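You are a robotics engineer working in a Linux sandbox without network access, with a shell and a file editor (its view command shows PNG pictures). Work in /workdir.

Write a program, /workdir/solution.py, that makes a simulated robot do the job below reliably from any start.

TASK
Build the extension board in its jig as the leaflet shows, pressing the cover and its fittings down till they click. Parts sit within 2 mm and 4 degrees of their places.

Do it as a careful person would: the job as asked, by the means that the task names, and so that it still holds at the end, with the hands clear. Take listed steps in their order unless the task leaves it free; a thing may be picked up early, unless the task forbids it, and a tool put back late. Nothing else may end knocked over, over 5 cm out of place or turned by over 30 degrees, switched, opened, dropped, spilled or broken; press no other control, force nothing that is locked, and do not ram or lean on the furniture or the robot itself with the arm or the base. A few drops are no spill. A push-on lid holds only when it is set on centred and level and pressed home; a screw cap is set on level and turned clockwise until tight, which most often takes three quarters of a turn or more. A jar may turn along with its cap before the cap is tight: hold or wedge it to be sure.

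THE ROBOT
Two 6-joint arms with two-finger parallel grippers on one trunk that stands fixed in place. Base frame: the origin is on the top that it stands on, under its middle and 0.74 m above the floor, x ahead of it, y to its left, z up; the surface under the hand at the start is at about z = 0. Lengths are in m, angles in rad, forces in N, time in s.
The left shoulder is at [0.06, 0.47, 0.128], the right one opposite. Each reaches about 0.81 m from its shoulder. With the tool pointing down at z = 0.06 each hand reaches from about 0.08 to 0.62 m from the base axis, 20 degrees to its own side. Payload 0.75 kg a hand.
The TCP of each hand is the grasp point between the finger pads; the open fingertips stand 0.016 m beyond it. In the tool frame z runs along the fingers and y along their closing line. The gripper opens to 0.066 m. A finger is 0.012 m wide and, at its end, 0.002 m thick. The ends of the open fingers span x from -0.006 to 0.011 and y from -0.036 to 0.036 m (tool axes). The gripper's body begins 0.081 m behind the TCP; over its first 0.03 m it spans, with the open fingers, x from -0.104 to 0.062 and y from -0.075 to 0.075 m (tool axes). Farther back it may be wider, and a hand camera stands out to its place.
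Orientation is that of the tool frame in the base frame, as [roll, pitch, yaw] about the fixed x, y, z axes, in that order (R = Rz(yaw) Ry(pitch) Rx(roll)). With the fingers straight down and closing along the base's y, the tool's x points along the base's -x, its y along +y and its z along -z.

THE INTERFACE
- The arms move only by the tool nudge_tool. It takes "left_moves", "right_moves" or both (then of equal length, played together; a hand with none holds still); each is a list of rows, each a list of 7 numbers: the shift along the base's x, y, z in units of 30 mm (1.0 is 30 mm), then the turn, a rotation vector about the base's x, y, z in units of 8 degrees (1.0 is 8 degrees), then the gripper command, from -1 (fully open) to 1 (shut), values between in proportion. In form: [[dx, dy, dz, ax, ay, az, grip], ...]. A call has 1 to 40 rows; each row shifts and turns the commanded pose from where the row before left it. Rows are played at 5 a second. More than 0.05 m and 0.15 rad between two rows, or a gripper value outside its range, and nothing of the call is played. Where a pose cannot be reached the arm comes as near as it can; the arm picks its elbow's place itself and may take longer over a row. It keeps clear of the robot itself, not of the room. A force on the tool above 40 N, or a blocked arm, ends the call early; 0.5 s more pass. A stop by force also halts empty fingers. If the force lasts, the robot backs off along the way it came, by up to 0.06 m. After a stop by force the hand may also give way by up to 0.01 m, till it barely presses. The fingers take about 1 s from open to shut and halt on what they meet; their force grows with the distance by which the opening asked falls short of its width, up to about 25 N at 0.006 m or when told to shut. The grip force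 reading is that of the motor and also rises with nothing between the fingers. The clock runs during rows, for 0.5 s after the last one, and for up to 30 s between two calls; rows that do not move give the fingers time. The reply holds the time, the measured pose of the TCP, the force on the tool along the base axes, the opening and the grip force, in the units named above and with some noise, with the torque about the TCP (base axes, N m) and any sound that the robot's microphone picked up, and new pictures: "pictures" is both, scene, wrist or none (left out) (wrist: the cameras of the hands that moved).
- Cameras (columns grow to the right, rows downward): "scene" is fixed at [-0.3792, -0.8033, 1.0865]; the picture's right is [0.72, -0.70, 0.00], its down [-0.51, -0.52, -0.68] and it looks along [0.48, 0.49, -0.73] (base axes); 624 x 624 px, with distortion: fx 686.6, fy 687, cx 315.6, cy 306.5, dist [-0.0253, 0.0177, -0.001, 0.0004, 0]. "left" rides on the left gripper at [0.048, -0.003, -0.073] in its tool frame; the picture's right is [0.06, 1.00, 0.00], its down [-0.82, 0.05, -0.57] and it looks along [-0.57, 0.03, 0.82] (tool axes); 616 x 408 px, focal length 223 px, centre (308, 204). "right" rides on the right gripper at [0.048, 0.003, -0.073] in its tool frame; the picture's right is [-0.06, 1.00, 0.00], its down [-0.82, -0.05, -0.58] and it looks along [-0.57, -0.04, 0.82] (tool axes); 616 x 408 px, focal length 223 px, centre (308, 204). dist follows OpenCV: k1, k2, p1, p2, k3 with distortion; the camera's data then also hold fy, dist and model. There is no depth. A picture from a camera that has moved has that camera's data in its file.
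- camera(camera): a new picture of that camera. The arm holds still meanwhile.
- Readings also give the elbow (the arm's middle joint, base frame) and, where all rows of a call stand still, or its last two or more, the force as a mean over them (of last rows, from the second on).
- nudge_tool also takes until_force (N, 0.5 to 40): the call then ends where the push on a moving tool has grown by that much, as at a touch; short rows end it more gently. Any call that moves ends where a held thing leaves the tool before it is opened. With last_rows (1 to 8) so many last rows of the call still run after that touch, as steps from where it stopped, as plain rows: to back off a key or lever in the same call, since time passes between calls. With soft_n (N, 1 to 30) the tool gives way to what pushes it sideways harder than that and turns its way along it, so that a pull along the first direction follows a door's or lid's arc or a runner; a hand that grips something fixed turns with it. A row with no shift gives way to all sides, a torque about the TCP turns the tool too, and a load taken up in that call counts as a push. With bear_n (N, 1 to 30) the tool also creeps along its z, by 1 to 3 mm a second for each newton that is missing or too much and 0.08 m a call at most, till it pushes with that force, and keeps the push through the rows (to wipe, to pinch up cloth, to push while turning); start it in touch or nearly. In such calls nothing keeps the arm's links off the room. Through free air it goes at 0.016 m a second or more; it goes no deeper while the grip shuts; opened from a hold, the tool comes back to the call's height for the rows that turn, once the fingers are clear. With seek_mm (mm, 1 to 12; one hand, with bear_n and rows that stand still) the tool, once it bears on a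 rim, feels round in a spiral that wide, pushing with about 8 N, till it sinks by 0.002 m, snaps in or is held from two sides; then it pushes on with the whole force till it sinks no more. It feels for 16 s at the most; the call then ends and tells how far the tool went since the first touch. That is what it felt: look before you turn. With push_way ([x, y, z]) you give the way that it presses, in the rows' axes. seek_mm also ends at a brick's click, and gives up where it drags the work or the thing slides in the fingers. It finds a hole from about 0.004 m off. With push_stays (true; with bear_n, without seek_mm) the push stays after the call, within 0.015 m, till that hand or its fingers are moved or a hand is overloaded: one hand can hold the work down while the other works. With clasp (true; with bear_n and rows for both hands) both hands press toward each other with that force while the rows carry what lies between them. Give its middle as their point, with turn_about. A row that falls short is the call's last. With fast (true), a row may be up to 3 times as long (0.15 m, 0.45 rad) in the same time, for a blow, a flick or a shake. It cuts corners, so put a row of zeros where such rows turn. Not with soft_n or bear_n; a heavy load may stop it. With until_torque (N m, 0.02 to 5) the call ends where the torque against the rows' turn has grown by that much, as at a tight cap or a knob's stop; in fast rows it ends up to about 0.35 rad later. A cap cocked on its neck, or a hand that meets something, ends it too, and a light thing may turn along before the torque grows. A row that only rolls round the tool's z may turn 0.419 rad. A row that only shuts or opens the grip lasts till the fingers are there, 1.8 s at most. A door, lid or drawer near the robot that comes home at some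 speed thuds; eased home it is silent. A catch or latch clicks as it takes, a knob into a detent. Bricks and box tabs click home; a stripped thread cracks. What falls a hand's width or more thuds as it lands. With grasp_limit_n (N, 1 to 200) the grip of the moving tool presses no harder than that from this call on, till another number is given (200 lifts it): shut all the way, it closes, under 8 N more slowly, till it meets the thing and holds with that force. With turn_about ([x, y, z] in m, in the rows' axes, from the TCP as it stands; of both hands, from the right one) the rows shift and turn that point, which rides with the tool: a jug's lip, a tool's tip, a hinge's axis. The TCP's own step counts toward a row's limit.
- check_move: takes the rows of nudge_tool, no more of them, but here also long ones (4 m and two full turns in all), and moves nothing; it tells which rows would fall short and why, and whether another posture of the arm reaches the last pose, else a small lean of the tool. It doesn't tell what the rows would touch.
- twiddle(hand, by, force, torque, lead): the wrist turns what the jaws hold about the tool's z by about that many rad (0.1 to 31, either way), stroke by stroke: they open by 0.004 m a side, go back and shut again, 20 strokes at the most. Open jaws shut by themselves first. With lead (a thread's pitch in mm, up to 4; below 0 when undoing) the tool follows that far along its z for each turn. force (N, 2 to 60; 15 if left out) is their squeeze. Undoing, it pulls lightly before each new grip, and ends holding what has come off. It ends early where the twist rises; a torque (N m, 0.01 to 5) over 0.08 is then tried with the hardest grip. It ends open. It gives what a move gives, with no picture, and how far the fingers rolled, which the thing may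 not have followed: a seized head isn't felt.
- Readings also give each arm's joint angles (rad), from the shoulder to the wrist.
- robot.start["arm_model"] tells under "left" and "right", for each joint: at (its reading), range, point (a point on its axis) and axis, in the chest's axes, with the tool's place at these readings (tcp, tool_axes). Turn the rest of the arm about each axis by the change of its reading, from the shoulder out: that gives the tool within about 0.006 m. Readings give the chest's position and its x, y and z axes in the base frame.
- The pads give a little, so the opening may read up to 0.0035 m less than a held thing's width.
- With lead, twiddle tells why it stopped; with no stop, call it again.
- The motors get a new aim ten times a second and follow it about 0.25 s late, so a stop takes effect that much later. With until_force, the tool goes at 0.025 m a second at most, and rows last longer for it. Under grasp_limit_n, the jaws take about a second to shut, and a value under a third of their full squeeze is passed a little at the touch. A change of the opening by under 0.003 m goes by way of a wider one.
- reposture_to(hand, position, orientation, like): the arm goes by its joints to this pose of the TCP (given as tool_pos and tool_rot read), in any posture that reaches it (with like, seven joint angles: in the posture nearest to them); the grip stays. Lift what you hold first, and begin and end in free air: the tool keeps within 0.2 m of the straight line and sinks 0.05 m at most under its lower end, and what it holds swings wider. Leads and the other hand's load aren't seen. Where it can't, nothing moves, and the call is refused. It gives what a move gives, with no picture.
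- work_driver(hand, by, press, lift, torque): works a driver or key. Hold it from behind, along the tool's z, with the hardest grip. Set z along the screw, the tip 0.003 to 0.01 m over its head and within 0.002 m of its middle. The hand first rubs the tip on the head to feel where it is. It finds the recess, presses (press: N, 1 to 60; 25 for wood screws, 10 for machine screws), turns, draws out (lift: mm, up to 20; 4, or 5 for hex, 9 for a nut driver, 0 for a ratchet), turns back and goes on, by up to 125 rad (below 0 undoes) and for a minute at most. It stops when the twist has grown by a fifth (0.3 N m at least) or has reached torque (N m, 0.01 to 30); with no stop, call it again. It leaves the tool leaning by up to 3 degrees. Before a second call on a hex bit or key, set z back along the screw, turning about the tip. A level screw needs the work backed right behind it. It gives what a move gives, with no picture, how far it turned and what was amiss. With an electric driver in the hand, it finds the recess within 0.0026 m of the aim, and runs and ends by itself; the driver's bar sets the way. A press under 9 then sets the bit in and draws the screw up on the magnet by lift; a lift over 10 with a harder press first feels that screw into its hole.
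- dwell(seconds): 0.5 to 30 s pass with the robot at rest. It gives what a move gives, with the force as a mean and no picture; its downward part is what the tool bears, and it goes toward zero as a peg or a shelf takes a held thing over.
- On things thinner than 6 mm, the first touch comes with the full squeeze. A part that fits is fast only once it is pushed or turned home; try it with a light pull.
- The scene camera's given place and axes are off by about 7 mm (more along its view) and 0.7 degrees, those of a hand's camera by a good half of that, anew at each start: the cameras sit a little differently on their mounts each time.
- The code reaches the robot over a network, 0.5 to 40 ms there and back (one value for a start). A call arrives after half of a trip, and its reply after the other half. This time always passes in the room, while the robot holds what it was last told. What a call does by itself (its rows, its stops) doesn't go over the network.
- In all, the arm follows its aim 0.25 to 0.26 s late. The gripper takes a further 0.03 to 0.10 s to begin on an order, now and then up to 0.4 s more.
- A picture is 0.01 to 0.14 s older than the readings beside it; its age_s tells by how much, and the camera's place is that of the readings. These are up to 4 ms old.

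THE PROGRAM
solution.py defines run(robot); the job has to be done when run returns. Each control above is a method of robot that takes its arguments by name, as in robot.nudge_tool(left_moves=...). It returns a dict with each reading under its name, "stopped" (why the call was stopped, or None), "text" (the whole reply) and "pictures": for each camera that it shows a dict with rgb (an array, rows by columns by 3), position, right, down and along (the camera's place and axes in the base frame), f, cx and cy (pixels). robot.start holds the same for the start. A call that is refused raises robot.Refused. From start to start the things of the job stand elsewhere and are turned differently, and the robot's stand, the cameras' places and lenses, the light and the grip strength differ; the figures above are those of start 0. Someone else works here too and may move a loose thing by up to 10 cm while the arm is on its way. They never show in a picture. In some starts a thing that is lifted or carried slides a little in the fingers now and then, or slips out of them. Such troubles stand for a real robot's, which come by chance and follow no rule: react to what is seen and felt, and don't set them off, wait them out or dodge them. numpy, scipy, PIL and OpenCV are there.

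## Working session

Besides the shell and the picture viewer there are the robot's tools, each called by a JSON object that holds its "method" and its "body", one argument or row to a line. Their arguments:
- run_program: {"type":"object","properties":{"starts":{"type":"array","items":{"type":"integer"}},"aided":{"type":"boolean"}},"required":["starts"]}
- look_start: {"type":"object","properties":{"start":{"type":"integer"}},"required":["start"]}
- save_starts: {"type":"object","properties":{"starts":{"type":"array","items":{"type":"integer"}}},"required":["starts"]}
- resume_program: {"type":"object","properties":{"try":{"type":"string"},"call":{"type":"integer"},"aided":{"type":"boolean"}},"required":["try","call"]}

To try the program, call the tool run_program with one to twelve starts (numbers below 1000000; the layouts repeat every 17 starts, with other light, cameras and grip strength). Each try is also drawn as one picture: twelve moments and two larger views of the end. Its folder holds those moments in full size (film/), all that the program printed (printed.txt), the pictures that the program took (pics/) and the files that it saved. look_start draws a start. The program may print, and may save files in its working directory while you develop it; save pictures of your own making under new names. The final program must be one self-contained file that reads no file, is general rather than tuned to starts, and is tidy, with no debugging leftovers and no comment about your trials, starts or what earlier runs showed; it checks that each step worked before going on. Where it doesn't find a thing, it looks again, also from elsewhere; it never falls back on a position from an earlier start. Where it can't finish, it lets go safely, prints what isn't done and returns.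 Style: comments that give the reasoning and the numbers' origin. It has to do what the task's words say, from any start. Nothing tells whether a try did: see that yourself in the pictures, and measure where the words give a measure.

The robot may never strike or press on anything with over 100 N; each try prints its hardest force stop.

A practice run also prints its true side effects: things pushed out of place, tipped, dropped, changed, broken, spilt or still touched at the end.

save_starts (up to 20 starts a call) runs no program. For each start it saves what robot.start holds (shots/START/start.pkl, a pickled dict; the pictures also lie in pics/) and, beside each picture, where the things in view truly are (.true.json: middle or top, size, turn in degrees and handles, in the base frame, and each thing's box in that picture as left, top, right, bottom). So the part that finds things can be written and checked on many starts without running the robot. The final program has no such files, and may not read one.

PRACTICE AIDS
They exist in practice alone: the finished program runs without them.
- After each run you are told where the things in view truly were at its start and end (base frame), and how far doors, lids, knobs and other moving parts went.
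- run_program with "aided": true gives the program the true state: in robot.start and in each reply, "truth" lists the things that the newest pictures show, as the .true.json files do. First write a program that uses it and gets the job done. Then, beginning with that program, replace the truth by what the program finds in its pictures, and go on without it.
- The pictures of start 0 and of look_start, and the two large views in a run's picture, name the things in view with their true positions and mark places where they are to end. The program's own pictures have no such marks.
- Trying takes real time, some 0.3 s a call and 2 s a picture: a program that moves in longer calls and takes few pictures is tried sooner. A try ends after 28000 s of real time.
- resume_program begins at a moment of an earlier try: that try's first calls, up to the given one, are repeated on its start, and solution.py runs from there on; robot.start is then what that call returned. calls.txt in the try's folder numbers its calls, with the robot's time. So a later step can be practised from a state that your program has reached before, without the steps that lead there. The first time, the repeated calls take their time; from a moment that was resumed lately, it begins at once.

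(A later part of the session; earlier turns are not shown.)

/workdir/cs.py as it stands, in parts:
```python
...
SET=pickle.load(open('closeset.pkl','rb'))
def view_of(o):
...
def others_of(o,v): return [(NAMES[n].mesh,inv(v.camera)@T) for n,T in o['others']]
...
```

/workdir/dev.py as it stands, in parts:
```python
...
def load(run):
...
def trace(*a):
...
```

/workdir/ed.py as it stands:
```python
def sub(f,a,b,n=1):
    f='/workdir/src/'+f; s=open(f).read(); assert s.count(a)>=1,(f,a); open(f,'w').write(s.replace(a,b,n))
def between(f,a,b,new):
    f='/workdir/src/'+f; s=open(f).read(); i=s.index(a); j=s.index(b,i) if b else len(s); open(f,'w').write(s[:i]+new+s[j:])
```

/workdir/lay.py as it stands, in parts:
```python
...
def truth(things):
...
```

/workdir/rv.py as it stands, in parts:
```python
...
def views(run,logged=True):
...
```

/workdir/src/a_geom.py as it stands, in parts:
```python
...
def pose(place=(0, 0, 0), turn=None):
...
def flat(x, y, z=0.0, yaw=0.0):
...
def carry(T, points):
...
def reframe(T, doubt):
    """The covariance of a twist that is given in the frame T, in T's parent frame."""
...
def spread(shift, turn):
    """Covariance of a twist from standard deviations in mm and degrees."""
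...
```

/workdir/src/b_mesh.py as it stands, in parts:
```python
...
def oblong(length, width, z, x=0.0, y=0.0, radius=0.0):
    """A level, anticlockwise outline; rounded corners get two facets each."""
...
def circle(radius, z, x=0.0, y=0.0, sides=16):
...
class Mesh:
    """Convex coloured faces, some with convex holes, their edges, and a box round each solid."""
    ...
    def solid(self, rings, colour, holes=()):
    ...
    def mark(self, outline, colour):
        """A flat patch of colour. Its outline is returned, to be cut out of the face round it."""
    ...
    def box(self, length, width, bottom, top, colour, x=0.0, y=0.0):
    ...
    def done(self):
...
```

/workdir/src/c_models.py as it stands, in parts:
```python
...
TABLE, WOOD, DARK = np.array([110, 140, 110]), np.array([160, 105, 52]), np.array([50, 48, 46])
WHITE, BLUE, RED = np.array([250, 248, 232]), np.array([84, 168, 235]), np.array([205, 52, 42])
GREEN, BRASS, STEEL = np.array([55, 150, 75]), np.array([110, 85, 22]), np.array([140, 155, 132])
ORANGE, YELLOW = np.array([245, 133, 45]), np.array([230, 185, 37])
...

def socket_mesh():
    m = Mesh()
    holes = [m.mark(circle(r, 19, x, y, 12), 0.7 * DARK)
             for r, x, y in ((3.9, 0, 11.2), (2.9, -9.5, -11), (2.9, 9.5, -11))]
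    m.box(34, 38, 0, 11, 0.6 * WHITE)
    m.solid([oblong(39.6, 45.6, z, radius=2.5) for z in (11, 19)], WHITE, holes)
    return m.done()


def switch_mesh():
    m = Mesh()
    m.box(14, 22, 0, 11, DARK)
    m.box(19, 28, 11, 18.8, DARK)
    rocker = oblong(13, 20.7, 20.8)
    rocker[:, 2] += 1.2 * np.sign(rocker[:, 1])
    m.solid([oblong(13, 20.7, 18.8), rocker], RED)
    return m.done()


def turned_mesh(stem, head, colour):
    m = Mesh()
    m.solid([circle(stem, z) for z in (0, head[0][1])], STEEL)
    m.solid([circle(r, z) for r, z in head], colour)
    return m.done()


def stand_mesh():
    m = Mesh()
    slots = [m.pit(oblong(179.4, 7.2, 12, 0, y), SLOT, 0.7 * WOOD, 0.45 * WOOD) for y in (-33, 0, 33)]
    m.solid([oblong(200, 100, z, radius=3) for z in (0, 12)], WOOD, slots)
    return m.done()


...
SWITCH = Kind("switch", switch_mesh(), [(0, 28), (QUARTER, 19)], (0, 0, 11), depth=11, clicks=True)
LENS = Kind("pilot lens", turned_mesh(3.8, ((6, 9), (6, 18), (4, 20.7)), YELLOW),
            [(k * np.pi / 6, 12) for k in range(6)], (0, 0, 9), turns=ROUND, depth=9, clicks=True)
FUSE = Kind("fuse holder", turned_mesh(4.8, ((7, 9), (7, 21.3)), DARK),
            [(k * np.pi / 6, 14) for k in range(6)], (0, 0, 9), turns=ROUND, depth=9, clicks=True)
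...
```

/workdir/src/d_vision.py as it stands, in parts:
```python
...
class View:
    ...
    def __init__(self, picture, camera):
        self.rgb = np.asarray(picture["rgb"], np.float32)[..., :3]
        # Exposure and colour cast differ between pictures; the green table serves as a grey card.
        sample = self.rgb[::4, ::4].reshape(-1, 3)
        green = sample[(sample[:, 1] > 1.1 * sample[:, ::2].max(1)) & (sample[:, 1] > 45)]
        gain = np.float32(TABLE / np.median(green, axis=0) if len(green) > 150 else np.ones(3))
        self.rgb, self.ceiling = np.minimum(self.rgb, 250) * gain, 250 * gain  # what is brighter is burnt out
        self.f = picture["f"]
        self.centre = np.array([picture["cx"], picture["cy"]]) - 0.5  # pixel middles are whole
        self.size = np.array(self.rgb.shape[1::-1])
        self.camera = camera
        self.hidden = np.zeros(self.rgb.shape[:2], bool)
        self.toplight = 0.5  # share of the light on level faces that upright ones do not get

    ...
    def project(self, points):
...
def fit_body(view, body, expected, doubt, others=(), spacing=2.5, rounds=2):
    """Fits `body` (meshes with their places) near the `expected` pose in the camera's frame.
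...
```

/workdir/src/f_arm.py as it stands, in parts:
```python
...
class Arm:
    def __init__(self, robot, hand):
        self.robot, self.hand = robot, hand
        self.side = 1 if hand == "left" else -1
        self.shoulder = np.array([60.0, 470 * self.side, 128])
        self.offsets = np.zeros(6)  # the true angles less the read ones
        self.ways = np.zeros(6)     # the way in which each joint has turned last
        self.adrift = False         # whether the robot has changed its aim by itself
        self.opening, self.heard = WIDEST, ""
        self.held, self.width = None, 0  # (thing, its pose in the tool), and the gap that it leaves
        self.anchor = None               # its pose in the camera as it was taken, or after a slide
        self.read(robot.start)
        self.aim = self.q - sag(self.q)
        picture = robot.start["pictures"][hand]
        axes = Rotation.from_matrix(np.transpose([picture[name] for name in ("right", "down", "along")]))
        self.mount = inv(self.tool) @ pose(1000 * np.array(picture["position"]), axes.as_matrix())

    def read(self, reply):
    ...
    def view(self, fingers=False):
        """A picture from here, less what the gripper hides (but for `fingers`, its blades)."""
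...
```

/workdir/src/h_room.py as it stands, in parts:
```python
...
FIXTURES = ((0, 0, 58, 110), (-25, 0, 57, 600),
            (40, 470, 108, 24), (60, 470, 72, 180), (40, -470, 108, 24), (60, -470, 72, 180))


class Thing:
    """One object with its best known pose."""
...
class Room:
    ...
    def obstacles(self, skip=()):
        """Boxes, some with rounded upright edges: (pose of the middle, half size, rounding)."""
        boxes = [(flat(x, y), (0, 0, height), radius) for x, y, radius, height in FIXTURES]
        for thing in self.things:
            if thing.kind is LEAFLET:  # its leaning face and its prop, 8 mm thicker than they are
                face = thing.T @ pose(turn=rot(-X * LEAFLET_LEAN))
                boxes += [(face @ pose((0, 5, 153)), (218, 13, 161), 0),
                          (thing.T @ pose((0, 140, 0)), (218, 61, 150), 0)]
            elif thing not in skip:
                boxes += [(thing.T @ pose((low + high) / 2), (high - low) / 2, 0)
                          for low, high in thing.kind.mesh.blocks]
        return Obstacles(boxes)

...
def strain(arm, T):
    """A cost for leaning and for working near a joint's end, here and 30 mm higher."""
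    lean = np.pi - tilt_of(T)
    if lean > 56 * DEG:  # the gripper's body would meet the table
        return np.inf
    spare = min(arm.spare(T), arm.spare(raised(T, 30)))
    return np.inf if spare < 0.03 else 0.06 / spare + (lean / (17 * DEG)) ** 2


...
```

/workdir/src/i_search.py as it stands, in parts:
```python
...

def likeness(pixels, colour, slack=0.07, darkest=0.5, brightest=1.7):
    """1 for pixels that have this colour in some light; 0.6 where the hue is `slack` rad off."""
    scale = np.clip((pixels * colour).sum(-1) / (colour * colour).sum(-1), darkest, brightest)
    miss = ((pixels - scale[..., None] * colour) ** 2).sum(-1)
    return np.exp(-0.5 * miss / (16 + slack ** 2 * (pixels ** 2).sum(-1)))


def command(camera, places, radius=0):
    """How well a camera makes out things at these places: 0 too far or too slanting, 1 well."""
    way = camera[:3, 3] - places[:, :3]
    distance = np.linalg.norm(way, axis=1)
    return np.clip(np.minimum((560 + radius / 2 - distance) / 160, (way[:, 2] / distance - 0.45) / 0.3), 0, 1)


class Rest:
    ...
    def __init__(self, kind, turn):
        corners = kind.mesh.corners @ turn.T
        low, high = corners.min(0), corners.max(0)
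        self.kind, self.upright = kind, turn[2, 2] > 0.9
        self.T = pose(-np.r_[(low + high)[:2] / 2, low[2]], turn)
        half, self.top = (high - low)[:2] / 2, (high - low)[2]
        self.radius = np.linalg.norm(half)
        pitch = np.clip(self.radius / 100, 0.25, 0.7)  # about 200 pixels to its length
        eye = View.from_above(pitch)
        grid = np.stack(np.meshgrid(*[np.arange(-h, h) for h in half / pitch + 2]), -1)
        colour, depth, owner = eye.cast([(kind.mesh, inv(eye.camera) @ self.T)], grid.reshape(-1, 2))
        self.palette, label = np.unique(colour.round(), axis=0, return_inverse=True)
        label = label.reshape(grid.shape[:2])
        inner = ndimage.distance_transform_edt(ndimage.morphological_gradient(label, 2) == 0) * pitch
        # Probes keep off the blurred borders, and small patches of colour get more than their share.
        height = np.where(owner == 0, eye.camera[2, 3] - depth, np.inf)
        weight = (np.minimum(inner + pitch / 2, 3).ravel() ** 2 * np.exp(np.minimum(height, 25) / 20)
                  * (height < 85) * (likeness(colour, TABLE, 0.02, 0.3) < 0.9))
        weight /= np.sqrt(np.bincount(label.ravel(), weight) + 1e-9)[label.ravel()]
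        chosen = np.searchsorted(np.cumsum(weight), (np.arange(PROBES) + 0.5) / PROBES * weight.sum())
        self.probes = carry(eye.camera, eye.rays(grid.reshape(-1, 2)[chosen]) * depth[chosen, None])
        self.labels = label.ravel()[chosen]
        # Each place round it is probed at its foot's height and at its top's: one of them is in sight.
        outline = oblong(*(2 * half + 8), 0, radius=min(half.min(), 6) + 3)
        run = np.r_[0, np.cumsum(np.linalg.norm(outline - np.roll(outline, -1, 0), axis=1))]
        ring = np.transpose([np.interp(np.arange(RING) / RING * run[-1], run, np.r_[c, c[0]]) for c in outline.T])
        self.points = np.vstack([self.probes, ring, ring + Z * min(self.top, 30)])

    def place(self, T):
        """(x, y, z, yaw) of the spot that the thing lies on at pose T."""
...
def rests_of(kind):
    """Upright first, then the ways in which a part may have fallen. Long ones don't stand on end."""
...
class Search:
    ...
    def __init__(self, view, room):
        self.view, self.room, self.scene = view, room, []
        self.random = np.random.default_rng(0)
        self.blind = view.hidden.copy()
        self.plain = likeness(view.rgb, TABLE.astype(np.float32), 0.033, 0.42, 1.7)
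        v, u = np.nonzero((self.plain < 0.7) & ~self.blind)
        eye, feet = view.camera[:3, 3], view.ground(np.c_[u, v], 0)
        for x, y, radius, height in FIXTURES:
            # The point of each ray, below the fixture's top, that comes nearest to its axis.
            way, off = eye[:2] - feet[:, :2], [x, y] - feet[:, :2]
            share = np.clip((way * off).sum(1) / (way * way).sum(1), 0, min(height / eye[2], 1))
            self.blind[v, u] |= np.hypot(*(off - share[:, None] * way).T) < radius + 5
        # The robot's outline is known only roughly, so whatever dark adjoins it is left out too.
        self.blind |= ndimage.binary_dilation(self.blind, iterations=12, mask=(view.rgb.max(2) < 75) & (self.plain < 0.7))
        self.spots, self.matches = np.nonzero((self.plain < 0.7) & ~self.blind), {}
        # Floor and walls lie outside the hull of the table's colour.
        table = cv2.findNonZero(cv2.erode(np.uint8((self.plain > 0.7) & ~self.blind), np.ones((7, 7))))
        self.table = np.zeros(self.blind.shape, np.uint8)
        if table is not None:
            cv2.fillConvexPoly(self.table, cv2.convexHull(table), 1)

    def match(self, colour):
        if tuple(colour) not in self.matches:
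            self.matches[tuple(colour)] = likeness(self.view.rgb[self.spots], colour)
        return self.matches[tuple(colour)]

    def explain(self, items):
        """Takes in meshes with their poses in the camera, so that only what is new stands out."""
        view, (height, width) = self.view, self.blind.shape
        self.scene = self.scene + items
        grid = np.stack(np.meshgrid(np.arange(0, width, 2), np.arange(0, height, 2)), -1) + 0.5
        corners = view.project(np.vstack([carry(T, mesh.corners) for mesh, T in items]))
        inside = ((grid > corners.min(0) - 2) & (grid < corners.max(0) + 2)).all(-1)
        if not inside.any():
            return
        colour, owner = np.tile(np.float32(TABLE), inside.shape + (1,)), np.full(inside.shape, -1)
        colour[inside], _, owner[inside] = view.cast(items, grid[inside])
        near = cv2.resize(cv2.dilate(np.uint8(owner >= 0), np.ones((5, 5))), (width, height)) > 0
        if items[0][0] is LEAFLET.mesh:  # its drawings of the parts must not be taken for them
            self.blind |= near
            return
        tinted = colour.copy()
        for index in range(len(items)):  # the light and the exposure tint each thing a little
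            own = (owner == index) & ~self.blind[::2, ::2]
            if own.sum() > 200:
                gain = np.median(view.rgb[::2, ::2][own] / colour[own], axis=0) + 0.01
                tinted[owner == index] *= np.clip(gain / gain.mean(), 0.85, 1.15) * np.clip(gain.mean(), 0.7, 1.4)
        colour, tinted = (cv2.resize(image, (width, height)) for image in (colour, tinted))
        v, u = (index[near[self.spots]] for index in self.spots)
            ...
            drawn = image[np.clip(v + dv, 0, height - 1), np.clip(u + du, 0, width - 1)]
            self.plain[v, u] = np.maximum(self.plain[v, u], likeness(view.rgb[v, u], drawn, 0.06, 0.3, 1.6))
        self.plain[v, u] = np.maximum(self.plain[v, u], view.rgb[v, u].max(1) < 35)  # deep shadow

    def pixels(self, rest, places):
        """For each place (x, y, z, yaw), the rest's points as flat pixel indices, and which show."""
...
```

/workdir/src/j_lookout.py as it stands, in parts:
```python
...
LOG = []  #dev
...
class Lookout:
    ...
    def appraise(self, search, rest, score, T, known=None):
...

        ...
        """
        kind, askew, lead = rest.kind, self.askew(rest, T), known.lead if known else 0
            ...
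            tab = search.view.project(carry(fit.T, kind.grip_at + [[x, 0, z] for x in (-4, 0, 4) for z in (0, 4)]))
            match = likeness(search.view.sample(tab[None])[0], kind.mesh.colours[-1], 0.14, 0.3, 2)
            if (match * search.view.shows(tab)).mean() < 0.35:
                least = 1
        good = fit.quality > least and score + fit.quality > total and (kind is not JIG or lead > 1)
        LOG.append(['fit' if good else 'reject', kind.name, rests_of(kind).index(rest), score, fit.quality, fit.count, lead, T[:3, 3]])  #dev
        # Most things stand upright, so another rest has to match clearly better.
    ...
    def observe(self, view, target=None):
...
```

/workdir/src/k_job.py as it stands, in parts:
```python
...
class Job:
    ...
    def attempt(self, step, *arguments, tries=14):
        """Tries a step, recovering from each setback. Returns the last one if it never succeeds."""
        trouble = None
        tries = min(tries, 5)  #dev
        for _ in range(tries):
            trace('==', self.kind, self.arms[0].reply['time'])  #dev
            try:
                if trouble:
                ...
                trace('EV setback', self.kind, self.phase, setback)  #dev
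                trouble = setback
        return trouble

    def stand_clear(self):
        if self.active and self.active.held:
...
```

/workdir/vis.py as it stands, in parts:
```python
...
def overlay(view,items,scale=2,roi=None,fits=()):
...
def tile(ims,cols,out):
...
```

```bash
cd /workdir && export OMP_NUM_THREADS=1 OPENBLAS_NUM_THREADS=1; cat > e1.py <<'E'
from ed import *
between('c_models.py','def socket_mesh','def stand_mesh','''def socket_mesh():
    m = Mesh(gloss=0.8)
    holes = [m.mark(circle(r, 18.2, x, y, 12), 0.7 * DARK)
             for r, x, y in ((3.9, 0, 11.2), (2.9, -9.5, -11), (2.9, 9.5, -11))]
    m.box(34, 38, 0, 11, 0.6 * WHITE)
    m.solid([oblong(39.8, 45.8, z, radius=2.5) for z in (11, 18.2)], WHITE, holes)
    return m.done()


def switch_mesh():
    m = Mesh(gloss=0.25)
    m.box(14, 22, 0, 11, DARK)
    m.solid([oblong(18.8, 28, z, radius=1.2) for z in (11, 18)], DARK)
    rocker = oblong(12.3, 20.4, 20.8, 0, -0.4)
    rocker[:, 2] += np.sign(rocker[:, 1])
    m.solid([oblong(12.3, 20.4, 18, 0, -0.4), rocker], RED)
    return m.done()


def turned_mesh(stem, head, colour):
    m = Mesh(gloss=0.37)
    m.solid([circle(stem, z) for z in (0, head[0][1])], STEEL)
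    m.solid([circle(r, z) for r, z in head], colour)
    m.done().sharp[:] = False  # with the glints on it, only its outline is to be trusted
    return m


''')
sub('c_models.py','np.array([140, 155, 132])','np.array([215, 225, 205])')
sub('c_models.py','turned_mesh(3.8, ((6, 9), (6, 18), (4, 20.7)), YELLOW)','turned_mesh(3.6, ((5.9, 9), (5.9, 18), (3.6, 20.7)), YELLOW)')
sub('c_models.py','turned_mesh(4.8, ((7, 9), (7, 21.3)), DARK)','turned_mesh(4.4, ((7, 9), (7, 20.8)), DARK)')
between('i_search.py','def likeness','def command','''def likeness(pixels, colour, ceiling=np.inf, slack=0.07, darkest=0.5, brightest=1.7):
    """1 for pixels that have this colour in some light; 0.6 where the hue is `slack` rad off.

    A channel that is at the `ceiling` may be brighter in truth, and so says nothing about the light.
    """
    free = colour * (pixels < ceiling)
    scale = np.clip(((pixels * free).sum(-1) + brightest) / ((colour * free).sum(-1) + 1), darkest, brightest)
    miss = ((pixels - np.minimum(scale[..., None] * colour, ceiling)) ** 2).sum(-1)
    return np.exp(-0.5 * miss / (16 + slack ** 2 * (pixels ** 2).sum(-1)))


''')
sub('i_search.py','likeness(colour, TABLE, 0.02, 0.3)','likeness(colour, TABLE, slack=0.02, darkest=0.3)')
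sub('i_search.py','''        self.plain = likeness(view.rgb, TABLE.astype(np.float32), 0.033, 0.42, 1.7)
''','''        self.plain = likeness(view.rgb, np.float32(TABLE), view.ceiling, 0.033, 0.42)
        self.plain *= (view.rgb >= view.ceiling).sum(2) < 2  # those may as well belong to a white part
''')
sub('i_search.py','likeness(self.view.rgb[self.spots], colour)','likeness(self.view.rgb[self.spots], colour, self.view.ceiling)')
sub('i_search.py','likeness(view.rgb[v, u], drawn, 0.06, 0.3, 1.6)','likeness(view.rgb[v, u], drawn, view.ceiling, 0.06, 0.3, 1.6)')
sub('j_lookout.py','kind.mesh.colours[-1], 0.14, 0.3, 2)','kind.mesh.colours[-1], search.view.ceiling, 0.14, 0.3, 2)')
sub('d_vision.py','''        self.rgb, self.ceiling = np.minimum(self.rgb, 250) * gain, 250 * gain  # what is brighter is burnt out
''','''        self.rgb, self.ceiling = np.minimum(self.rgb, 250) * gain, np.float32(250) * gain  # brighter is burnt out
''')
E
python e1.py; cat d2.py; cat vis.py
```

```text
from rv import *
from j_lookout import *
import time,pickle
def go(st,show=None):
    L=dev.load(f'011_start{st}'); arms=arms_of(L); room=Room(); lo=Lookout(arms,room); tr=shot_truth(st); ims=[]; rows=[]
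    seq=[i for i,(n,k,r,note) in enumerate(L) if r.get('pictures') and (i==0 or note[1]=='survey')]
    for i in seq[:5]:
        for a in arms:
            if a.hand in L[i][2]['pictures']: a.read(L[i][2]); lo.see_fingers(a)
    t0=time.time()
    for i in seq[:1]+seq[5:]:
        for a in arms:
            if a.hand not in L[i][2]['pictures']: continue
            a.read(L[i][2]); v=a.view(); LOG.clear(); s=lo.observe(v)
            if show is not None: ims.append(overlay(v,s.scene,1)); cv2.putText(ims[-1],str(i),(3,18),0,.6,(0,255,255),2)
    out=[]
    for t in room.things:
        c=[U for k,U in tr if k is t.kind]; U=min(c,key=lambda U:np.linalg.norm((t.T-U)[:2,3])) if c else flat(0,0)
        d=np.linalg.norm((t.T-U)[:3,3]); dy=wrap((yaw_of(t.T)-yaw_of(U))*t.kind.turns)/t.kind.turns/DEG
        if d>20 or abs(dy)>6 and t.kind.turns<3: out.append('%s d%.0f y%.0f @%.0f,%.0f'%(t.kind.name,d,dy,*t.T[:2,3]))
    print(st,'%.0fs'%(time.time()-t0),'missing',[k.name for k in SOUGHT if len(room.loose(k))<(4 if k is SOCKET else 1)],'odd',out)
    if show is not None: tile([ims[k] for k in show],3,'v/a.png')
    return rows
if __name__=='__main__':
    rows=sum((go(int(s)) for s in sys.argv[1].split(',')),[]); pickle.dump(rows,open('v/rows%s.pkl'%sys.argv[2],'wb'))
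import sys; sys.path.insert(0,'/workdir/src')
sys.path.insert(0,"/workdir"); from d_vision import *
import dev
np.set_printoptions(precision=2,suppress=True,linewidth=200)
def campose(p): 
    R=np.array([p['right'],p['down'],p['along']]).T
    return pose(np.array(p['position'])*1000,Rotation.from_matrix(R).as_matrix())
def overlay(view,items,scale=2,roi=None,fits=()):
    im=cv2.resize(np.clip(255*(view.rgb/255)**0.8,0,255).astype(np.uint8)[...,::-1],None,fx=scale,fy=scale,interpolation=cv2.INTER_CUBIC)
    for f in fits:
        if not f.count: continue
        e=f.edges; mv,_=e.offsets(f.T); miss,w=e.nearest(mv,0.6)
        for uv,ww in zip(view.project(carry(f.T,e.X)),w):
            cv2.circle(im,tuple(np.round(((uv+.5)*scale-.5)*16).astype(int)),16,(0,255,255) if ww>0.1 else (255,0,255),-1,cv2.LINE_AA,4)
    for m,T in items:
        X,uv,n,_,_=view.edge_points(m,T,1.5)
        if not len(X): continue
        d=np.maximum(view.cast(items,uv+.1*n)[1],view.cast(items,uv-.1*n)[1])
        for p in uv[d>carry(T,X)[:,2]-.3]:
            cv2.circle(im,tuple(np.round(((p+.5)*scale-.5)*16).astype(int)),8,(255,255,0),-1,cv2.LINE_AA,4)
    if roi is not None:
        x0,y0,x1,y1=[int(a*scale) for a in roi]; im=im[max(y0,0):y1,max(x0,0):x1]
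    return im
def render(view,scene):
    uv=np.stack(np.meshgrid(np.arange(view.size[0]),np.arange(view.size[1])),-1).reshape(-1,2).astype(float)
    return view.cast(scene,uv)[0].reshape(view.size[1],view.size[0],3)[...,::-1].astype(np.uint8)
def tile(ims,cols,out):
    H=max(i.shape[0] for i in ims); W=max(i.shape[1] for i in ims)
    ims=[cv2.copyMakeBorder(i,0,H-i.shape[0],0,W-i.shape[1],0) for i in ims]
    while len(ims)%cols: ims.append(ims[0]*0)
    cv2.imwrite(out,np.vstack([np.hstack(ims[i:i+cols]) for i in range(0,len(ims),cols)]))
def rectify(view,T,z,x0,x1,y0,y1,k=6,grid=10):
    xs=np.arange(x0,x1,1/k); ys=np.arange(y1,y0,-1/k)
    g=np.stack(np.meshgrid(xs,ys),-1); g=np.concatenate([g,np.full(g.shape[:2]+(1,),z)],-1)
    im=np.clip(255*(np.clip(view.sample(view.project(carry(T,g))),0,255)/255)**.8,0,255).astype(np.uint8)[...,::-1].copy()
    for x in range(int(np.ceil(x0/grid))*grid,int(x1),grid):
        c=int(round((x-x0)*k)); im[::3,c]=(0,255,255); cv2.putText(im,str(x),(c+1,10),0,.35,(0,255,255))
    for y in range(int(np.ceil(y0/grid))*grid,int(y1),grid):
        c=int(round((y1-y)*k)); im[min(c,len(im)-1),::3]=(0,255,255); cv2.putText(im,str(y),(1,c-1),0,.35,(0,255,255))
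    return im
```

```bash
cd /workdir && export OMP_NUM_THREADS=1 OPENBLAS_NUM_THREADS=1; cat > rp.py <<'E'
"""rp.py OUT RUN...: fresh discovery in every free-handed view, labelled by the truth"""
import sys,pickle; from rv import *
import j_lookout as J
from j_lookout import *
NAMES={k.name:k for k in SOUGHT}
def setup(L,v,loose=False):
    note=L[min(v.i+1,len(L)-1)][3]; room=Room(); arms=[v.arm,v.arm]; lo=Lookout(arms,room)
    lo.calibrate=lambda *a:None; lo.register=lambda v:None; lo.put_down=lambda t:setattr(t,'T',v.camera@t.sighting[2]); lo.calibration.covariance=np.diag(np.r_[np.tile(np.r_[[.002]*6,.5,.5,.5,[.002]*3],2),.5,.5,.002]**2)
    for n,T,seat in note[2]:
        k=NAMES[n]
        if seat is not None or not k.grips or loose:
            t=Thing(rests_of(k)[0],T); t.seat=seat; t.distance=50; room.things.append(t)
            if k is JIG: lo.jig=t; lo.tied=True
    return lo
def one(L,v,rows,run):
    lo=setup(L,v)
    if not lo.tied: return
    got=[]; J.trace=lambda *e:got.append(e); LOG.clear()
    s=lo.observe(v); tr=[(k,T) for k,T in truth(v.reply.get('truth') or []) if k.grips]
    for e in got:
        if e[0] in('fit','reject') and NAMES[e[1]].grips:
            k=NAMES[e[1]]; true=any(kk is k and np.linalg.norm((T[:3,3]-e[7])[:2])<16 for kk,T in tr)
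            rows.append((run,v.i,e[0],e[1],true,*e[3:7],np.linalg.norm(e[7]-v.camera[:3,3]),e[7]))
    for k,T in tr:
        if any(t.kind is k and np.linalg.norm((t.T-T)[:2,3])<16 for t in lo.room.things) or T[2,3]>8: continue
        rest=rests_of(k)[0]; pl=rest.place(T)[None]; sh=s.pixels(rest,pl)[1].mean(); c=command(v.camera,pl,rest.radius)[0]
        if sh>(.9 if k.radius<60 else .7) and c>.5: rows.append((run,v.i,'missed',k.name,True,sh,c,0,0,np.linalg.norm(T[:3,3]-v.camera[:3,3]),T[:3,3]))
if __name__=='__main__':
    rows=[]
    for run in sys.argv[2:]:
        L=dev.load(run); n=0
        for v in views(run):
            if v.note and v.note[1] in('explore','hover','close','side','recover','jig') and v.reply.get('truth') and v.i>12 and n<45: n+=1; one(L,v,rows,run)
    pickle.dump(rows,open(sys.argv[1],'wb'))
E
cat > rs.py <<'E'
import pickle,sys,numpy as np
R=pickle.load(open('v/r0.pkl','rb'))+pickle.load(open('v/r1.pkl','rb'))
for k in sorted({r[3] for r in R}):
    S=[r for r in R if r[3]==k]; c=lambda a,t:[r for r in S if r[2]==a and r[4]==t]
    f=lambda l,n:' '.join('%s/%d(%.2f,%.2f,d%.0f)'%(r[0][2]+r[0][-2:],r[1],r[5],r[6],r[9]) for r in l[:n])
    T=c('fit',True)
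    print(k,'ok',len(T),'score',np.percentile([r[5] for r in T],[5,50]).round(2),'q',np.percentile([r[6] for r in T],[5,50]).round(2),'false',len(c('fit',False)),'rej',len(c('reject',True)),'miss',len(c('missed',True)))
    if len(sys.argv)>1:
        for nm,l in(('F',c('fit',False)),('R',c('reject',True)),('M',c('missed',True)),('near',sorted(c('reject',False),key=lambda r:-r[5]-2*r[6])[:3])):
            if l: print('   ',nm,f(l,int(sys.argv[1])))
E
time (python rp.py v/r0.pkl 022_start17 022_start19 022_start20 021_start18 & python rp.py v/r1.pkl 022_start21 022_start22 022_start23 021_start20; wait); python rs.py 6
```

```text
black strip ok 16 score [0.38 0.53] q [0.21 0.44] false 0 rej 0 miss 2
    M 219/100(0.73,1.00,d162) 221/23(0.72,1.00,d341)
    near 219/16(0.31,0.27,d378) 220/115(0.36,0.20,d148) 219/100(0.30,0.22,d187)
cover ok 46 score [0.49 0.73] q [0.45 0.58] false 6 rej 0 miss 0
    F 217/18(0.48,0.64,d455) 217/58(0.56,0.48,d372) 219/19(0.53,0.32,d377) 219/150(0.65,0.47,d224) 221/54(0.42,0.47,d361) 223/17(0.59,0.60,d553)
    near 120/95(0.60,0.30,d289) 223/49(0.47,0.31,d274) 223/93(0.35,0.37,d356)
fuse holder ok 46 score [0.66 0.89] q [0.48 0.65] false 1 rej 4 miss 3
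    F 221/23(0.68,0.54,d338)
    R 219/350(0.88,0.34,d169) 219/352(0.87,0.36,d181) 219/358(0.89,0.44,d303) 118/18(0.75,0.30,d188)
    M 219/350(1.00,1.00,d170) 219/352(1.00,1.00,d181) 219/358(1.00,1.00,d304)
    near 221/166(0.83,0.30,d275) 120/70(0.72,0.35,d369) 220/67(0.71,0.36,d365)
green strip ok 41 score [0.49 0.6 ] q [0.34 0.37] false 0 rej 0 miss 0
    near 220/14(0.26,0.32,d338) 120/14(0.27,0.31,d337) 120/69(0.34,0.19,d312)
pilot lens ok 37 score [0.67 0.79] q [0.38 0.53] false 1 rej 4 miss 1
    F 221/21(0.79,0.41,d530)
    R 217/265(0.86,0.08,d314) 220/16(0.60,0.00,d470) 223/163(0.90,0.06,d256) 120/16(0.44,0.00,d470)
    M 220/16(0.95,0.59,d470)
    near 217/95(0.44,0.23,d202) 219/16(0.33,0.25,d343) 219/151(0.51,0.15,d167)
red strip ok 31 score [0.4  0.56] q [0.28 0.35] false 5 rej 0 miss 1
    F 217/41(0.31,0.17,d187) 220/69(0.31,0.15,d186) 220/70(0.32,0.15,d154) 221/54(0.38,0.39,d190) 221/55(0.40,0.35,d154)
    M 120/71(0.71,1.00,d166)
    near 220/26(0.31,0.24,d371) 120/14(0.27,0.26,d337) 120/26(0.31,0.22,d371)
shell ok 52 score [0.8  0.87] q [0.38 0.65] false 6 rej 2 miss 0
    F 217/13(0.69,0.36,d561) 219/14(0.72,0.35,d301) 118/16(0.42,0.77,d375) 221/16(0.63,0.71,d371) 222/17(0.83,0.72,d311) 120/38(0.73,0.34,d150)
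    R 219/18(0.34,0.16,d281) 219/25(0.92,0.29,d119)
    near 219/25(0.82,0.27,d132) 219/25(0.69,0.29,d149) 120/40(0.61,0.27,d115)
socket ok 126 score [0.76 0.88] q [0.51 0.69] false 11 rej 4 miss 0
    F 217/17(0.43,0.44,d382) 219/21(0.62,0.40,d408) 221/21(0.60,0.66,d514) 221/24(0.58,0.57,d501) 223/19(0.43,0.38,d426) 223/19(0.71,0.39,d443)
    R 219/246(0.51,0.20,d183) 220/68(0.48,0.10,d208) 223/49(0.55,0.11,d161) 223/94(0.53,0.14,d201)
    near 223/19(0.46,0.33,d443) 220/28(0.53,0.30,d306) 120/64(0.48,0.30,d435)
switch ok 50 score [0.38 0.71] q [0.39 0.6 ] false 0 rej 3 miss 0
    R 220/18(0.32,0.33,d330) 120/18(0.26,0.30,d329) 120/64(0.45,0.33,d489)
    near 223/131(0.33,0.18,d449) 219/16(0.30,0.18,d542) 220/67(0.29,0.19,d372)
terminal block ok 33 score [0.3 0.6] q [0.46 0.62] false 1 rej 1 miss 0
    F 219/24(0.37,0.52,d356)
    R 120/586(0.28,0.28,d294)
    near 120/407(0.43,0.27,d316) 223/48(0.29,0.08,d282) 120/282(0.25,0.05,d190)
real	1m48.667s
user	3m31.586s
sys	0m0.587s
```

```bash
cd /workdir && export OMP_NUM_THREADS=1 OPENBLAS_NUM_THREADS=1; cat > rw.py <<'E'
"""rw.py kind:219/350 ... crops of rows"""
import pickle,sys; from rv import *
R=pickle.load(open('v/r0.pkl','rb'))+pickle.load(open('v/r1.pkl','rb')); ims=[]
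for a in sys.argv[1:]:
    kind,rest=a.split(':'); run,i=rest.split('/'); run='02%s_start%s'%(run[0],run[1:]); i=int(i)
    r=[r for r in R if r[0]==run and r[1]==i and kind in r[3] and (r[2]=='fit')!=r[4]] or [r for r in R if r[0]==run and r[1]==i and kind in r[3]]
    v=[v for v in views(run) if v.i==i][0]; c=v.project(carry(inv(v.camera),r[0][10]+[0,0,10])); h=25 if kind in('fuse','lens') else 50 if kind in('socket','switch','term') else 100
    c=np.clip(c,h,v.size-h); im=overlay(v,[],150/h,[c[0]-h,c[1]-h,c[0]+h,c[1]+h]); cv2.putText(im,a,(3,14),0,.5,(0,255,255),1); ims.append(im)
tile(ims,5,'v/a.png')
E
python rw.py fuse:219/350 fuse:219/352 fuse:118/18 fuse:221/23 lens:217/265 lens:223/163 lens:220/16 socket:219/246 socket:223/49 socket:220/68 socket:217/17 socket:223/19 shell:219/25 cover:219/150 red:217/41
```

```text
(no output)
```

View /workdir/v/a.png

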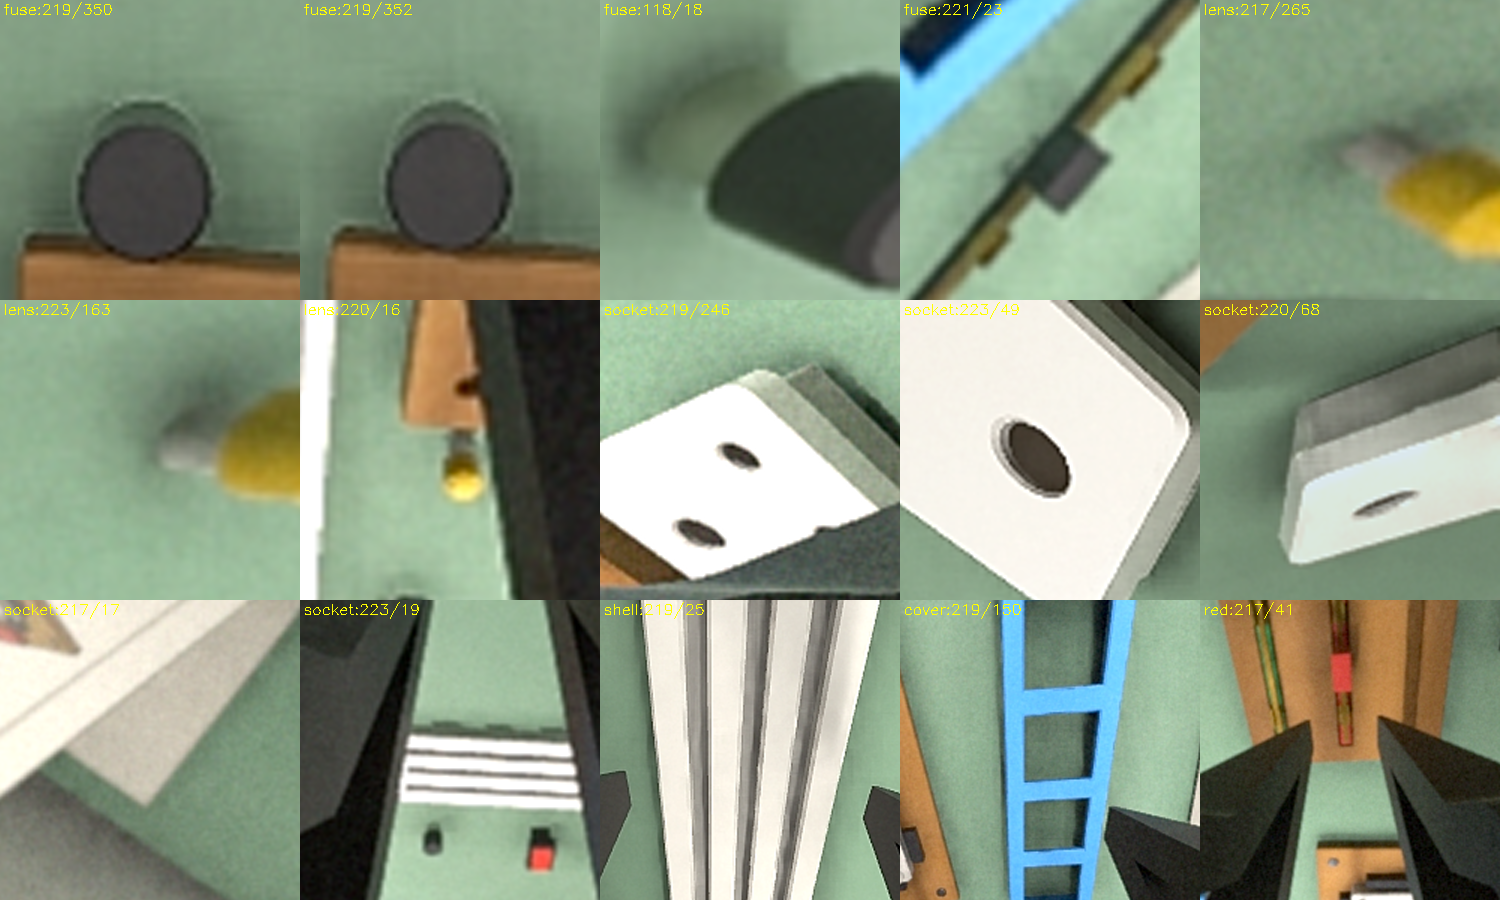

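```bash
cd /workdir && export OMP_NUM_THREADS=1 OPENBLAS_NUM_THREADS=1; cat > e1.py <<'E'
from ed import *
sub('j_lookout.py','''        good = fit.quality > least and score + fit.quality > total and (kind is not JIG or lead > 1)
''','''        if known:  # it has passed them before
            least, total = 0.7 * least, total - 0.1
        good = fit.quality > least and score + fit.quality > total and (kind is not JIG or lead > 1)
''')
sub('j_lookout.py','''                least = 1
''','''                least = np.inf
''')
sub('h_room.py','''        boxes = [(flat(x, y), (0, 0, height), radius) for x, y, radius, height in FIXTURES]
''','''        boxes = [(flat(x, y), (0, 0, height), radius) for x, y, radius, height in FIXTURES + SHUNNED]
''')
sub('h_room.py','''(40, -470, 108, 24), (60, -470, 72, 180))
''','''(40, -470, 108, 24), (60, -470, 72, 180))
SHUNNED = ((60, 470, 96, 170), (60, -470, 96, 170))  # the robot keeps its hands this far off its columns
''')
sub('h_room.py','''    """A cost for leaning and for working near a joint's end, here and 30 mm higher."""''','''    """A cost for leaning, for working near a joint's end, and for doing again what has gone wrong."""''')
sub('h_room.py','''    return np.inf if spare < 0.03 else 0.06 / spare + (lean / (17 * DEG)) ** 2
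''','''    repeats = sum(np.linalg.norm((T - other)[:2, 3]) < 70 and np.trace(T[:3, :3] @ other[:3, :3].T) > 2.85
                  for other in arm.mishaps)  # a trace of 2.85 is a turn of 22 degrees
    return np.inf if spare < 0.03 else 0.06 / spare + (lean / (17 * DEG)) ** 2 + 0.4 * repeats ** 3
''')
sub('f_arm.py','''        self.read(robot.start)
''','''        self.mishaps = []                # the tool's poses at the setbacks of the present step
        self.read(robot.start)
''')
sub('k_job.py','''        trouble = None
        tries = min(tries, 5)  #dev
''','''        trouble = None
        for arm in self.arms:
            arm.mishaps.clear()
        tries = min(tries, 6)  #dev
''')
sub('k_job.py','''                trouble = setback
''','''                trouble = setback
                if self.active:
                    self.active.mishaps.append(self.active.tool)
''')
E
python e1.py; for s in 17 19 21 23; do echo "## $s"; awk '/ == /{k=$3} / grasp /{g=$0} / hand /{h=$0} /EV slid/{print k; print "  " g; print "  " h; f=1} / truth /{if(f){print "  " $0; f=0; n=1}} / in /{if(n){print "  " $0; n=0}}' runs/022_start$s/trace.txt | cut -c1-140; done
```

```text
## 17
socket
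  167 grasp 39.00 [1.1 -0.1 2.5 0.1 0.1 0.0] [-2.2 -0.8 0.5 0.0 0.0 0.0]
  169 hand 0.10 0.55 211 [0.6 -0.8 0.1 -0.0 -0.1 -0.3] [1.1 0.2 5.9 0.1 -1.3 0.2] 39.00
  169 truth [-0.3 -1.1 0.2 -0.3 1.0 0.4]
  178 in [-0.5 -0.3 2.1 0.1 0.0 0.2] () [-0.7 -0.3 0.5 0.1 1.0 0.2]
switch
  272 grasp 27.00 [-0.9 -0.8 1.5 0.1 -0.3 0.3] [-0.1 0.6 0.0 -180.0 0.0 0.0]
  273 hand 0.29 0.39 160 [-0.8 0.2 0.1 0.1 -0.3 0.4] [-1.3 0.2 1.6 0.2 -1.4 -0.2] 27.00
  273 truth [0.0 -0.4 1.8 -179.7 0.0 1.5]
  281 in [1.3 0.8 2.8 0.2 -0.4 0.0] () [-1.3 1.7 2.6 -180.0 0.0 0.3]
switch
  297 grasp 27.00 [0.3 0.9 1.4 -0.2 -0.0 -0.0] [0.5 1.3 2.1 0.4 4.0 3.4]
  298 hand 0.38 0.49 163 [-0.1 0.3 0.0 0.1 0.5 -0.2] [-0.7 0.3 1.7 0.3 2.7 -0.4] 27.00
  298 truth [-0.4 2.8 3.8 -0.6 4.0 3.3]
  307 in [-0.9 0.0 2.1 -0.2 0.2 0.2] () [-0.8 -2.2 3.3 -0.0 2.0 0.3]
pilot
  328 grasp 11.00 [0.3 0.5 0.7 0.1 -0.0 -0.2] [-1.9 0.2 -0.3 0.0 0.0 0.0]
  330 hand 0.33 0.47 24 [-0.2 0.1 0.0 -0.0 -0.3 0.0] [-0.3 0.0 0.8 -0.0 -2.7 -0.0] 11.00
  330 truth [-1.1 -0.8 1.8 0.0 1.0 2.2]
  334 in [-0.1 0.7 1.6 -0.2 -0.1 -0.0] () [-1.8 -0.3 1.9 0.0 3.0 0.1]
## 19
cover
  161 grasp 57.00 [1.1 -0.9 2.2 0.0 0.1 -0.3] [1.0 3.6 0.0 -0.3 0.0 0.0]
  163 hand 0.11 0.36 1265 [0.1 -1.0 0.2 0.0 0.4 -0.4] [-0.2 -0.1 5.4 -0.0 -0.6 0.1] 57.00
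  163 truth [1.6 5.3 -1.0 -0.1 1.0 0.8]
  170 in [-0.4 -0.3 2.9 0.2 0.1 -0.1] () [2.0 4.8 -0.1 0.3 0.0 0.2]
socket
  226 grasp 44.90 [0.2 -1.6 0.3 0.1 -0.1 0.0] [-0.3 0.7 0.5 -0.1 0.0 0.0]
  227 hand 0.24 0.64 266 [-0.0 -0.6 0.4 0.1 0.1 -1.8] [-1.6 -0.1 4.6 -0.0 0.2 -0.3] 44.90
  227 truth [1.0 3.0 4.5 -0.2 0.0 0.3]
  240 in [-0.6 -0.5 9.6 0.2 0.4 0.2] () [0.6 5.3 -1.5 -0.1 1.0 0.5]
socket
  250 grasp 44.90 [-0.6 -2.2 1.2 0.2 -0.2 -0.2] [-2.6 1.9 0.5 0.4 0.0 0.0]
  251 hand 0.29 0.60 272 [0.5 -0.9 0.1 0.0 -0.1 -0.2] [-2.2 -0.1 3.5 0.2 0.0 0.1] 44.90
  251 truth [0.2 3.1 3.1 0.4 1.0 0.6]
  260 in [-0.5 -0.4 1.7 0.0 0.2 0.1] () [0.8 4.4 -0.8 -0.0 0.0 0.4]
socket
  275 grasp 44.90 [1.3 -1.3 0.4 -0.0 -0.0 -0.1] [-0.5 2.9 -0.5 0.3 0.0 0.0]
  277 hand 0.26 0.59 242 [1.0 -1.1 0.3 0.0 -0.2 -0.1] [-0.7 -0.2 7.3 0.0 2.4 0.2] 44.90
  277 truth [-0.2 5.7 -0.7 0.2 2.0 1.2]
  285 in [-0.1 -0.8 2.1 0.0 -0.1 0.1] () [0.7 5.8 -0.1 -0.3 3.0 0.1]
## 21
red
  61 grasp 7.00 [0.5 -0.7 0.3 0.2 0.1 0.4] [-6.4 -1.7 0.7 -0.4 1.0 0.0]
  63 hand 0.27 0.39 432 [0.2 -0.5 0.0 0.1 -0.0 0.4] [1.4 -0.5 1.6 0.2 -14.4 0.2] 7.00
  63 truth [-9.5 0.1 4.5 0.1 11.0 14.7]
  68 in [0.3 0.5 7.5 0.3 0.0 0.0] () [-7.7 -0.1 2.0 0.9 2.0 0.5]
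socket
  172 grasp 39.10 [-1.2 0.1 1.1 0.0 0.2 0.1] [-6.0 -4.6 0.5 -0.2 0.0 0.0]
  174 hand 0.31 0.55 215 [1.2 -0.3 -0.4 -0.0 -0.1 -0.1] [2.2 -0.2 -3.6 0.1 -0.6 -0.0] 39.10
  174 truth [-7.5 -3.1 0.0 0.3 1.0 0.2]
  184 in [-0.3 -0.0 6.8 0.4 0.4 -0.3] () [-8.4 -2.9 -0.7 0.1 1.0 0.5]
fuse
  384 grasp 13.00 [0.1 0.2 0.7 -0.0 0.1 -0.2] [-5.0 -2.7 -0.7 0.0 0.0 0.0]
  385 hand 0.62 0.78 29 [-0.0 0.2 0.4 0.0 -0.6 0.0] [-0.4 0.2 0.7 0.0 -3.0 0.0] 13.00
  385 truth [-5.0 -2.2 0.4 0.0 0.0 3.0]
  390 in [-0.2 -0.6 1.5 0.1 -0.0 0.0] () [-6.1 -1.7 1.5 0.0 3.0 0.3]
## 23
shell
  32 grasp 57.30 [-0.6 -0.1 1.1 0.1 -0.1 0.4] [3.2 1.5 0.0 0.0 0.0 0.0]
  34 hand 0.42 0.53 1471 [0.1 0.8 0.3 -0.0 0.8 0.2] [-0.2 0.1 3.5 -0.2 -0.6 -0.2] 57.30
  34 truth [5.7 1.4 0.1 0.3 0.0 0.7]
  42 in [0.7 0.4 4.4 0.1 -0.4 -0.0] () [5.7 0.8 -0.1 0.3 0.0 0.5]
switch
  282 grasp 26.90 [0.8 -0.4 0.5 0.1 -0.2 -0.1] [4.1 1.4 0.0 0.1 0.0 0.0]
  283 hand 0.32 0.46 158 [-0.5 -0.1 0.0 0.0 0.0 0.1] [-1.3 -0.1 2.5 -0.2 0.7 0.3] 26.90
  283 truth [4.4 2.7 2.6 0.3 0.0 0.7]
  292 in [1.0 0.3 2.8 -0.0 -0.4 -0.2] () [6.4 2.1 2.7 0.6 2.0 0.5]
fuse
  335 grasp 13.10 [-0.1 0.5 0.1 -0.2 -0.1 0.1] [5.6 1.5 0.3 -0.0 0.0 0.0]
  336 hand 0.52 0.80 30 [-0.3 0.3 0.4 0.0 -0.5 -0.0] [-0.9 0.1 1.1 -0.1 -3.9 -0.1] 13.10
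  336 truth [5.0 0.8 0.6 -0.0 0.0 3.8]
  343 in [0.2 0.1 2.4 -0.1 -0.1 -0.3] () [6.0 0.5 0.5 -0.0 4.0 0.1]
```

```bash
cd /workdir && export OMP_NUM_THREADS=1 OPENBLAS_NUM_THREADS=1; cat > y3.py <<'E'
from cs import *
import sys,collections
R=collections.defaultdict(list)
for o in SET:
    if int(o['run'][:3])<17 or o['phase'] not in('near','close','hover','lift') or not good(o,6): continue
    k=NAMES[o['kind']]; v=view_of(o); T=o['T']; seen=inv(v.camera)@T
    if o['gap']<20 and o['phase'] in('near','lift'): v.toplight=.1
    mid=k.grip_at; s=carry(inv(seen),np.zeros(3))-mid; s/=np.linalg.norm(s)
    d=spread((.7,.7,.3),(.4,.4,1)); d[:3,:3]+=np.outer(s,s)*3.5**2
    f=fit_body(v,k.body,seen,reframe(pose(mid),d),others_of(o,v))
    if f.quality<.25: continue
    dz=(carry(v.camera@f.T,mid)-carry(T,mid))[2]; jig=[U for n,U in o['others'] if n=='jig'][0]
    e=dz-(o['truth'][2] if o['phase'] in('near','lift') else 0)-(carry(jig,carry(inv(jig),T[:3,3])*[1,1,0])[2] if o['phase']=='near' else 0)
    R[o['kind'] if 'strip' not in o['kind'] else 'strip',o['phase']].append((e,o['run'],o['i'],f.quality,T[:2,3]))
for key in sorted(R):
    e=np.array([r[0] for r in R[key]]); print(key,len(e),'med %.1f sd %.1f q %.2f'%(np.median(e),e.std(),np.mean([r[3] for r in R[key]])),np.percentile(e,[0,100]).round(1))
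print([(r[1][-2:],r[2],round(float(r[0]),1),r[4].round().tolist()) for r in R['socket','close'] if abs(r[0])>2])
E
python y3.py
```

```text
('cover', 'close') 7 med 0.3 sd 0.7 q 0.49 [-1.5  0.7]
('cover', 'hover') 7 med 0.2 sd 0.9 q 0.65 [-2.1  0.6]
('cover', 'lift') 5 med 0.1 sd 0.6 q 0.42 [-1.   0.9]
('cover', 'near') 5 med 1.1 sd 0.4 q 0.39 [0.6 1.7]
('fuse holder', 'close') 6 med -1.4 sd 0.9 q 0.83 [-2.6 -0.3]
('fuse holder', 'hover') 6 med -1.5 sd 0.9 q 0.81 [-3.4 -0.6]
('fuse holder', 'lift') 6 med 0.5 sd 1.3 q 0.82 [-1.2  2.9]
('fuse holder', 'near') 3 med -1.4 sd 4.4 q 0.74 [-1.5  7.8]
('pilot lens', 'close') 6 med 1.6 sd 1.8 q 0.49 [-0.6  5.4]
('pilot lens', 'hover') 6 med -2.2 sd 2.3 q 0.53 [-4.9  2.3]
('pilot lens', 'lift') 5 med 0.7 sd 1.6 q 0.57 [0.4 4.6]
('pilot lens', 'near') 4 med 2.1 sd 1.2 q 0.54 [0.1 3.4]
('shell', 'close') 13 med -0.3 sd 0.3 q 0.56 [-1.1 -0. ]
('shell', 'hover') 15 med -0.2 sd 0.4 q 0.69 [-0.7  0.5]
('shell', 'lift') 11 med -0.5 sd 0.5 q 0.50 [-0.8  0.8]
('shell', 'near') 13 med 0.1 sd 0.3 q 0.50 [-0.4  0.7]
('socket', 'close') 32 med 1.5 sd 1.8 q 0.72 [-4.7  3.5]
('socket', 'hover') 38 med 0.7 sd 1.7 q 0.77 [-5.   3.4]
('socket', 'lift') 31 med 1.0 sd 1.5 q 0.59 [-4.3  2.7]
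('socket', 'near') 33 med 1.1 sd 0.7 q 0.63 [0.3 3.3]
('strip', 'close') 46 med 0.1 sd 1.7 q 0.36 [-3.9  2.4]
('strip', 'hover') 60 med 0.7 sd 1.7 q 0.39 [-3.9  3. ]
('strip', 'lift') 32 med -2.3 sd 1.4 q 0.45 [-5.5  0.4]
('strip', 'near') 60 med -3.0 sd 1.9 q 0.37 [-5.4  3.9]
('switch', 'close') 5 med -1.3 sd 1.3 q 0.53 [-1.6  1.3]
('switch', 'hover') 5 med -1.3 sd 1.3 q 0.53 [-1.9  1.6]
('switch', 'lift') 4 med -1.7 sd 1.1 q 0.52 [-2.1  0.6]
('switch', 'near') 4 med -1.6 sd 0.5 q 0.47 [-2.  -0.7]
('terminal block', 'close') 6 med 1.5 sd 0.3 q 0.60 [1.1 2.1]
('terminal block', 'hover') 7 med 1.9 sd 0.4 q 0.63 [1.4 2.3]
('terminal block', 'lift') 6 med -0.1 sd 0.7 q 0.50 [-0.7  1. ]
('terminal block', 'near') 6 med 0.6 sd 0.3 q 0.52 [-0.1  1. ]
[('17', 182, 3.1, [568.0, -356.0]), ('17', 209, 2.1, [415.0, -525.0]), ('17', 270, 2.3, [437.0, -343.0]), ('17', 162, 2.8, [570.0, -357.0]), ('17', 189, 2.1, [415.0, -525.0]), ('19', 193, 2.2, [92.0, -77.0]), ('19', 218, -4.7, [609.0, -307.0]), ('19', 246, -3.5, [555.0, -242.0]), ('21', 167, 3.5, [607.0, -418.0]), ('21', 247, 3.0, [528.0, -356.0]), ('21', 295, 3.5, [476.0, -573.0])]
```

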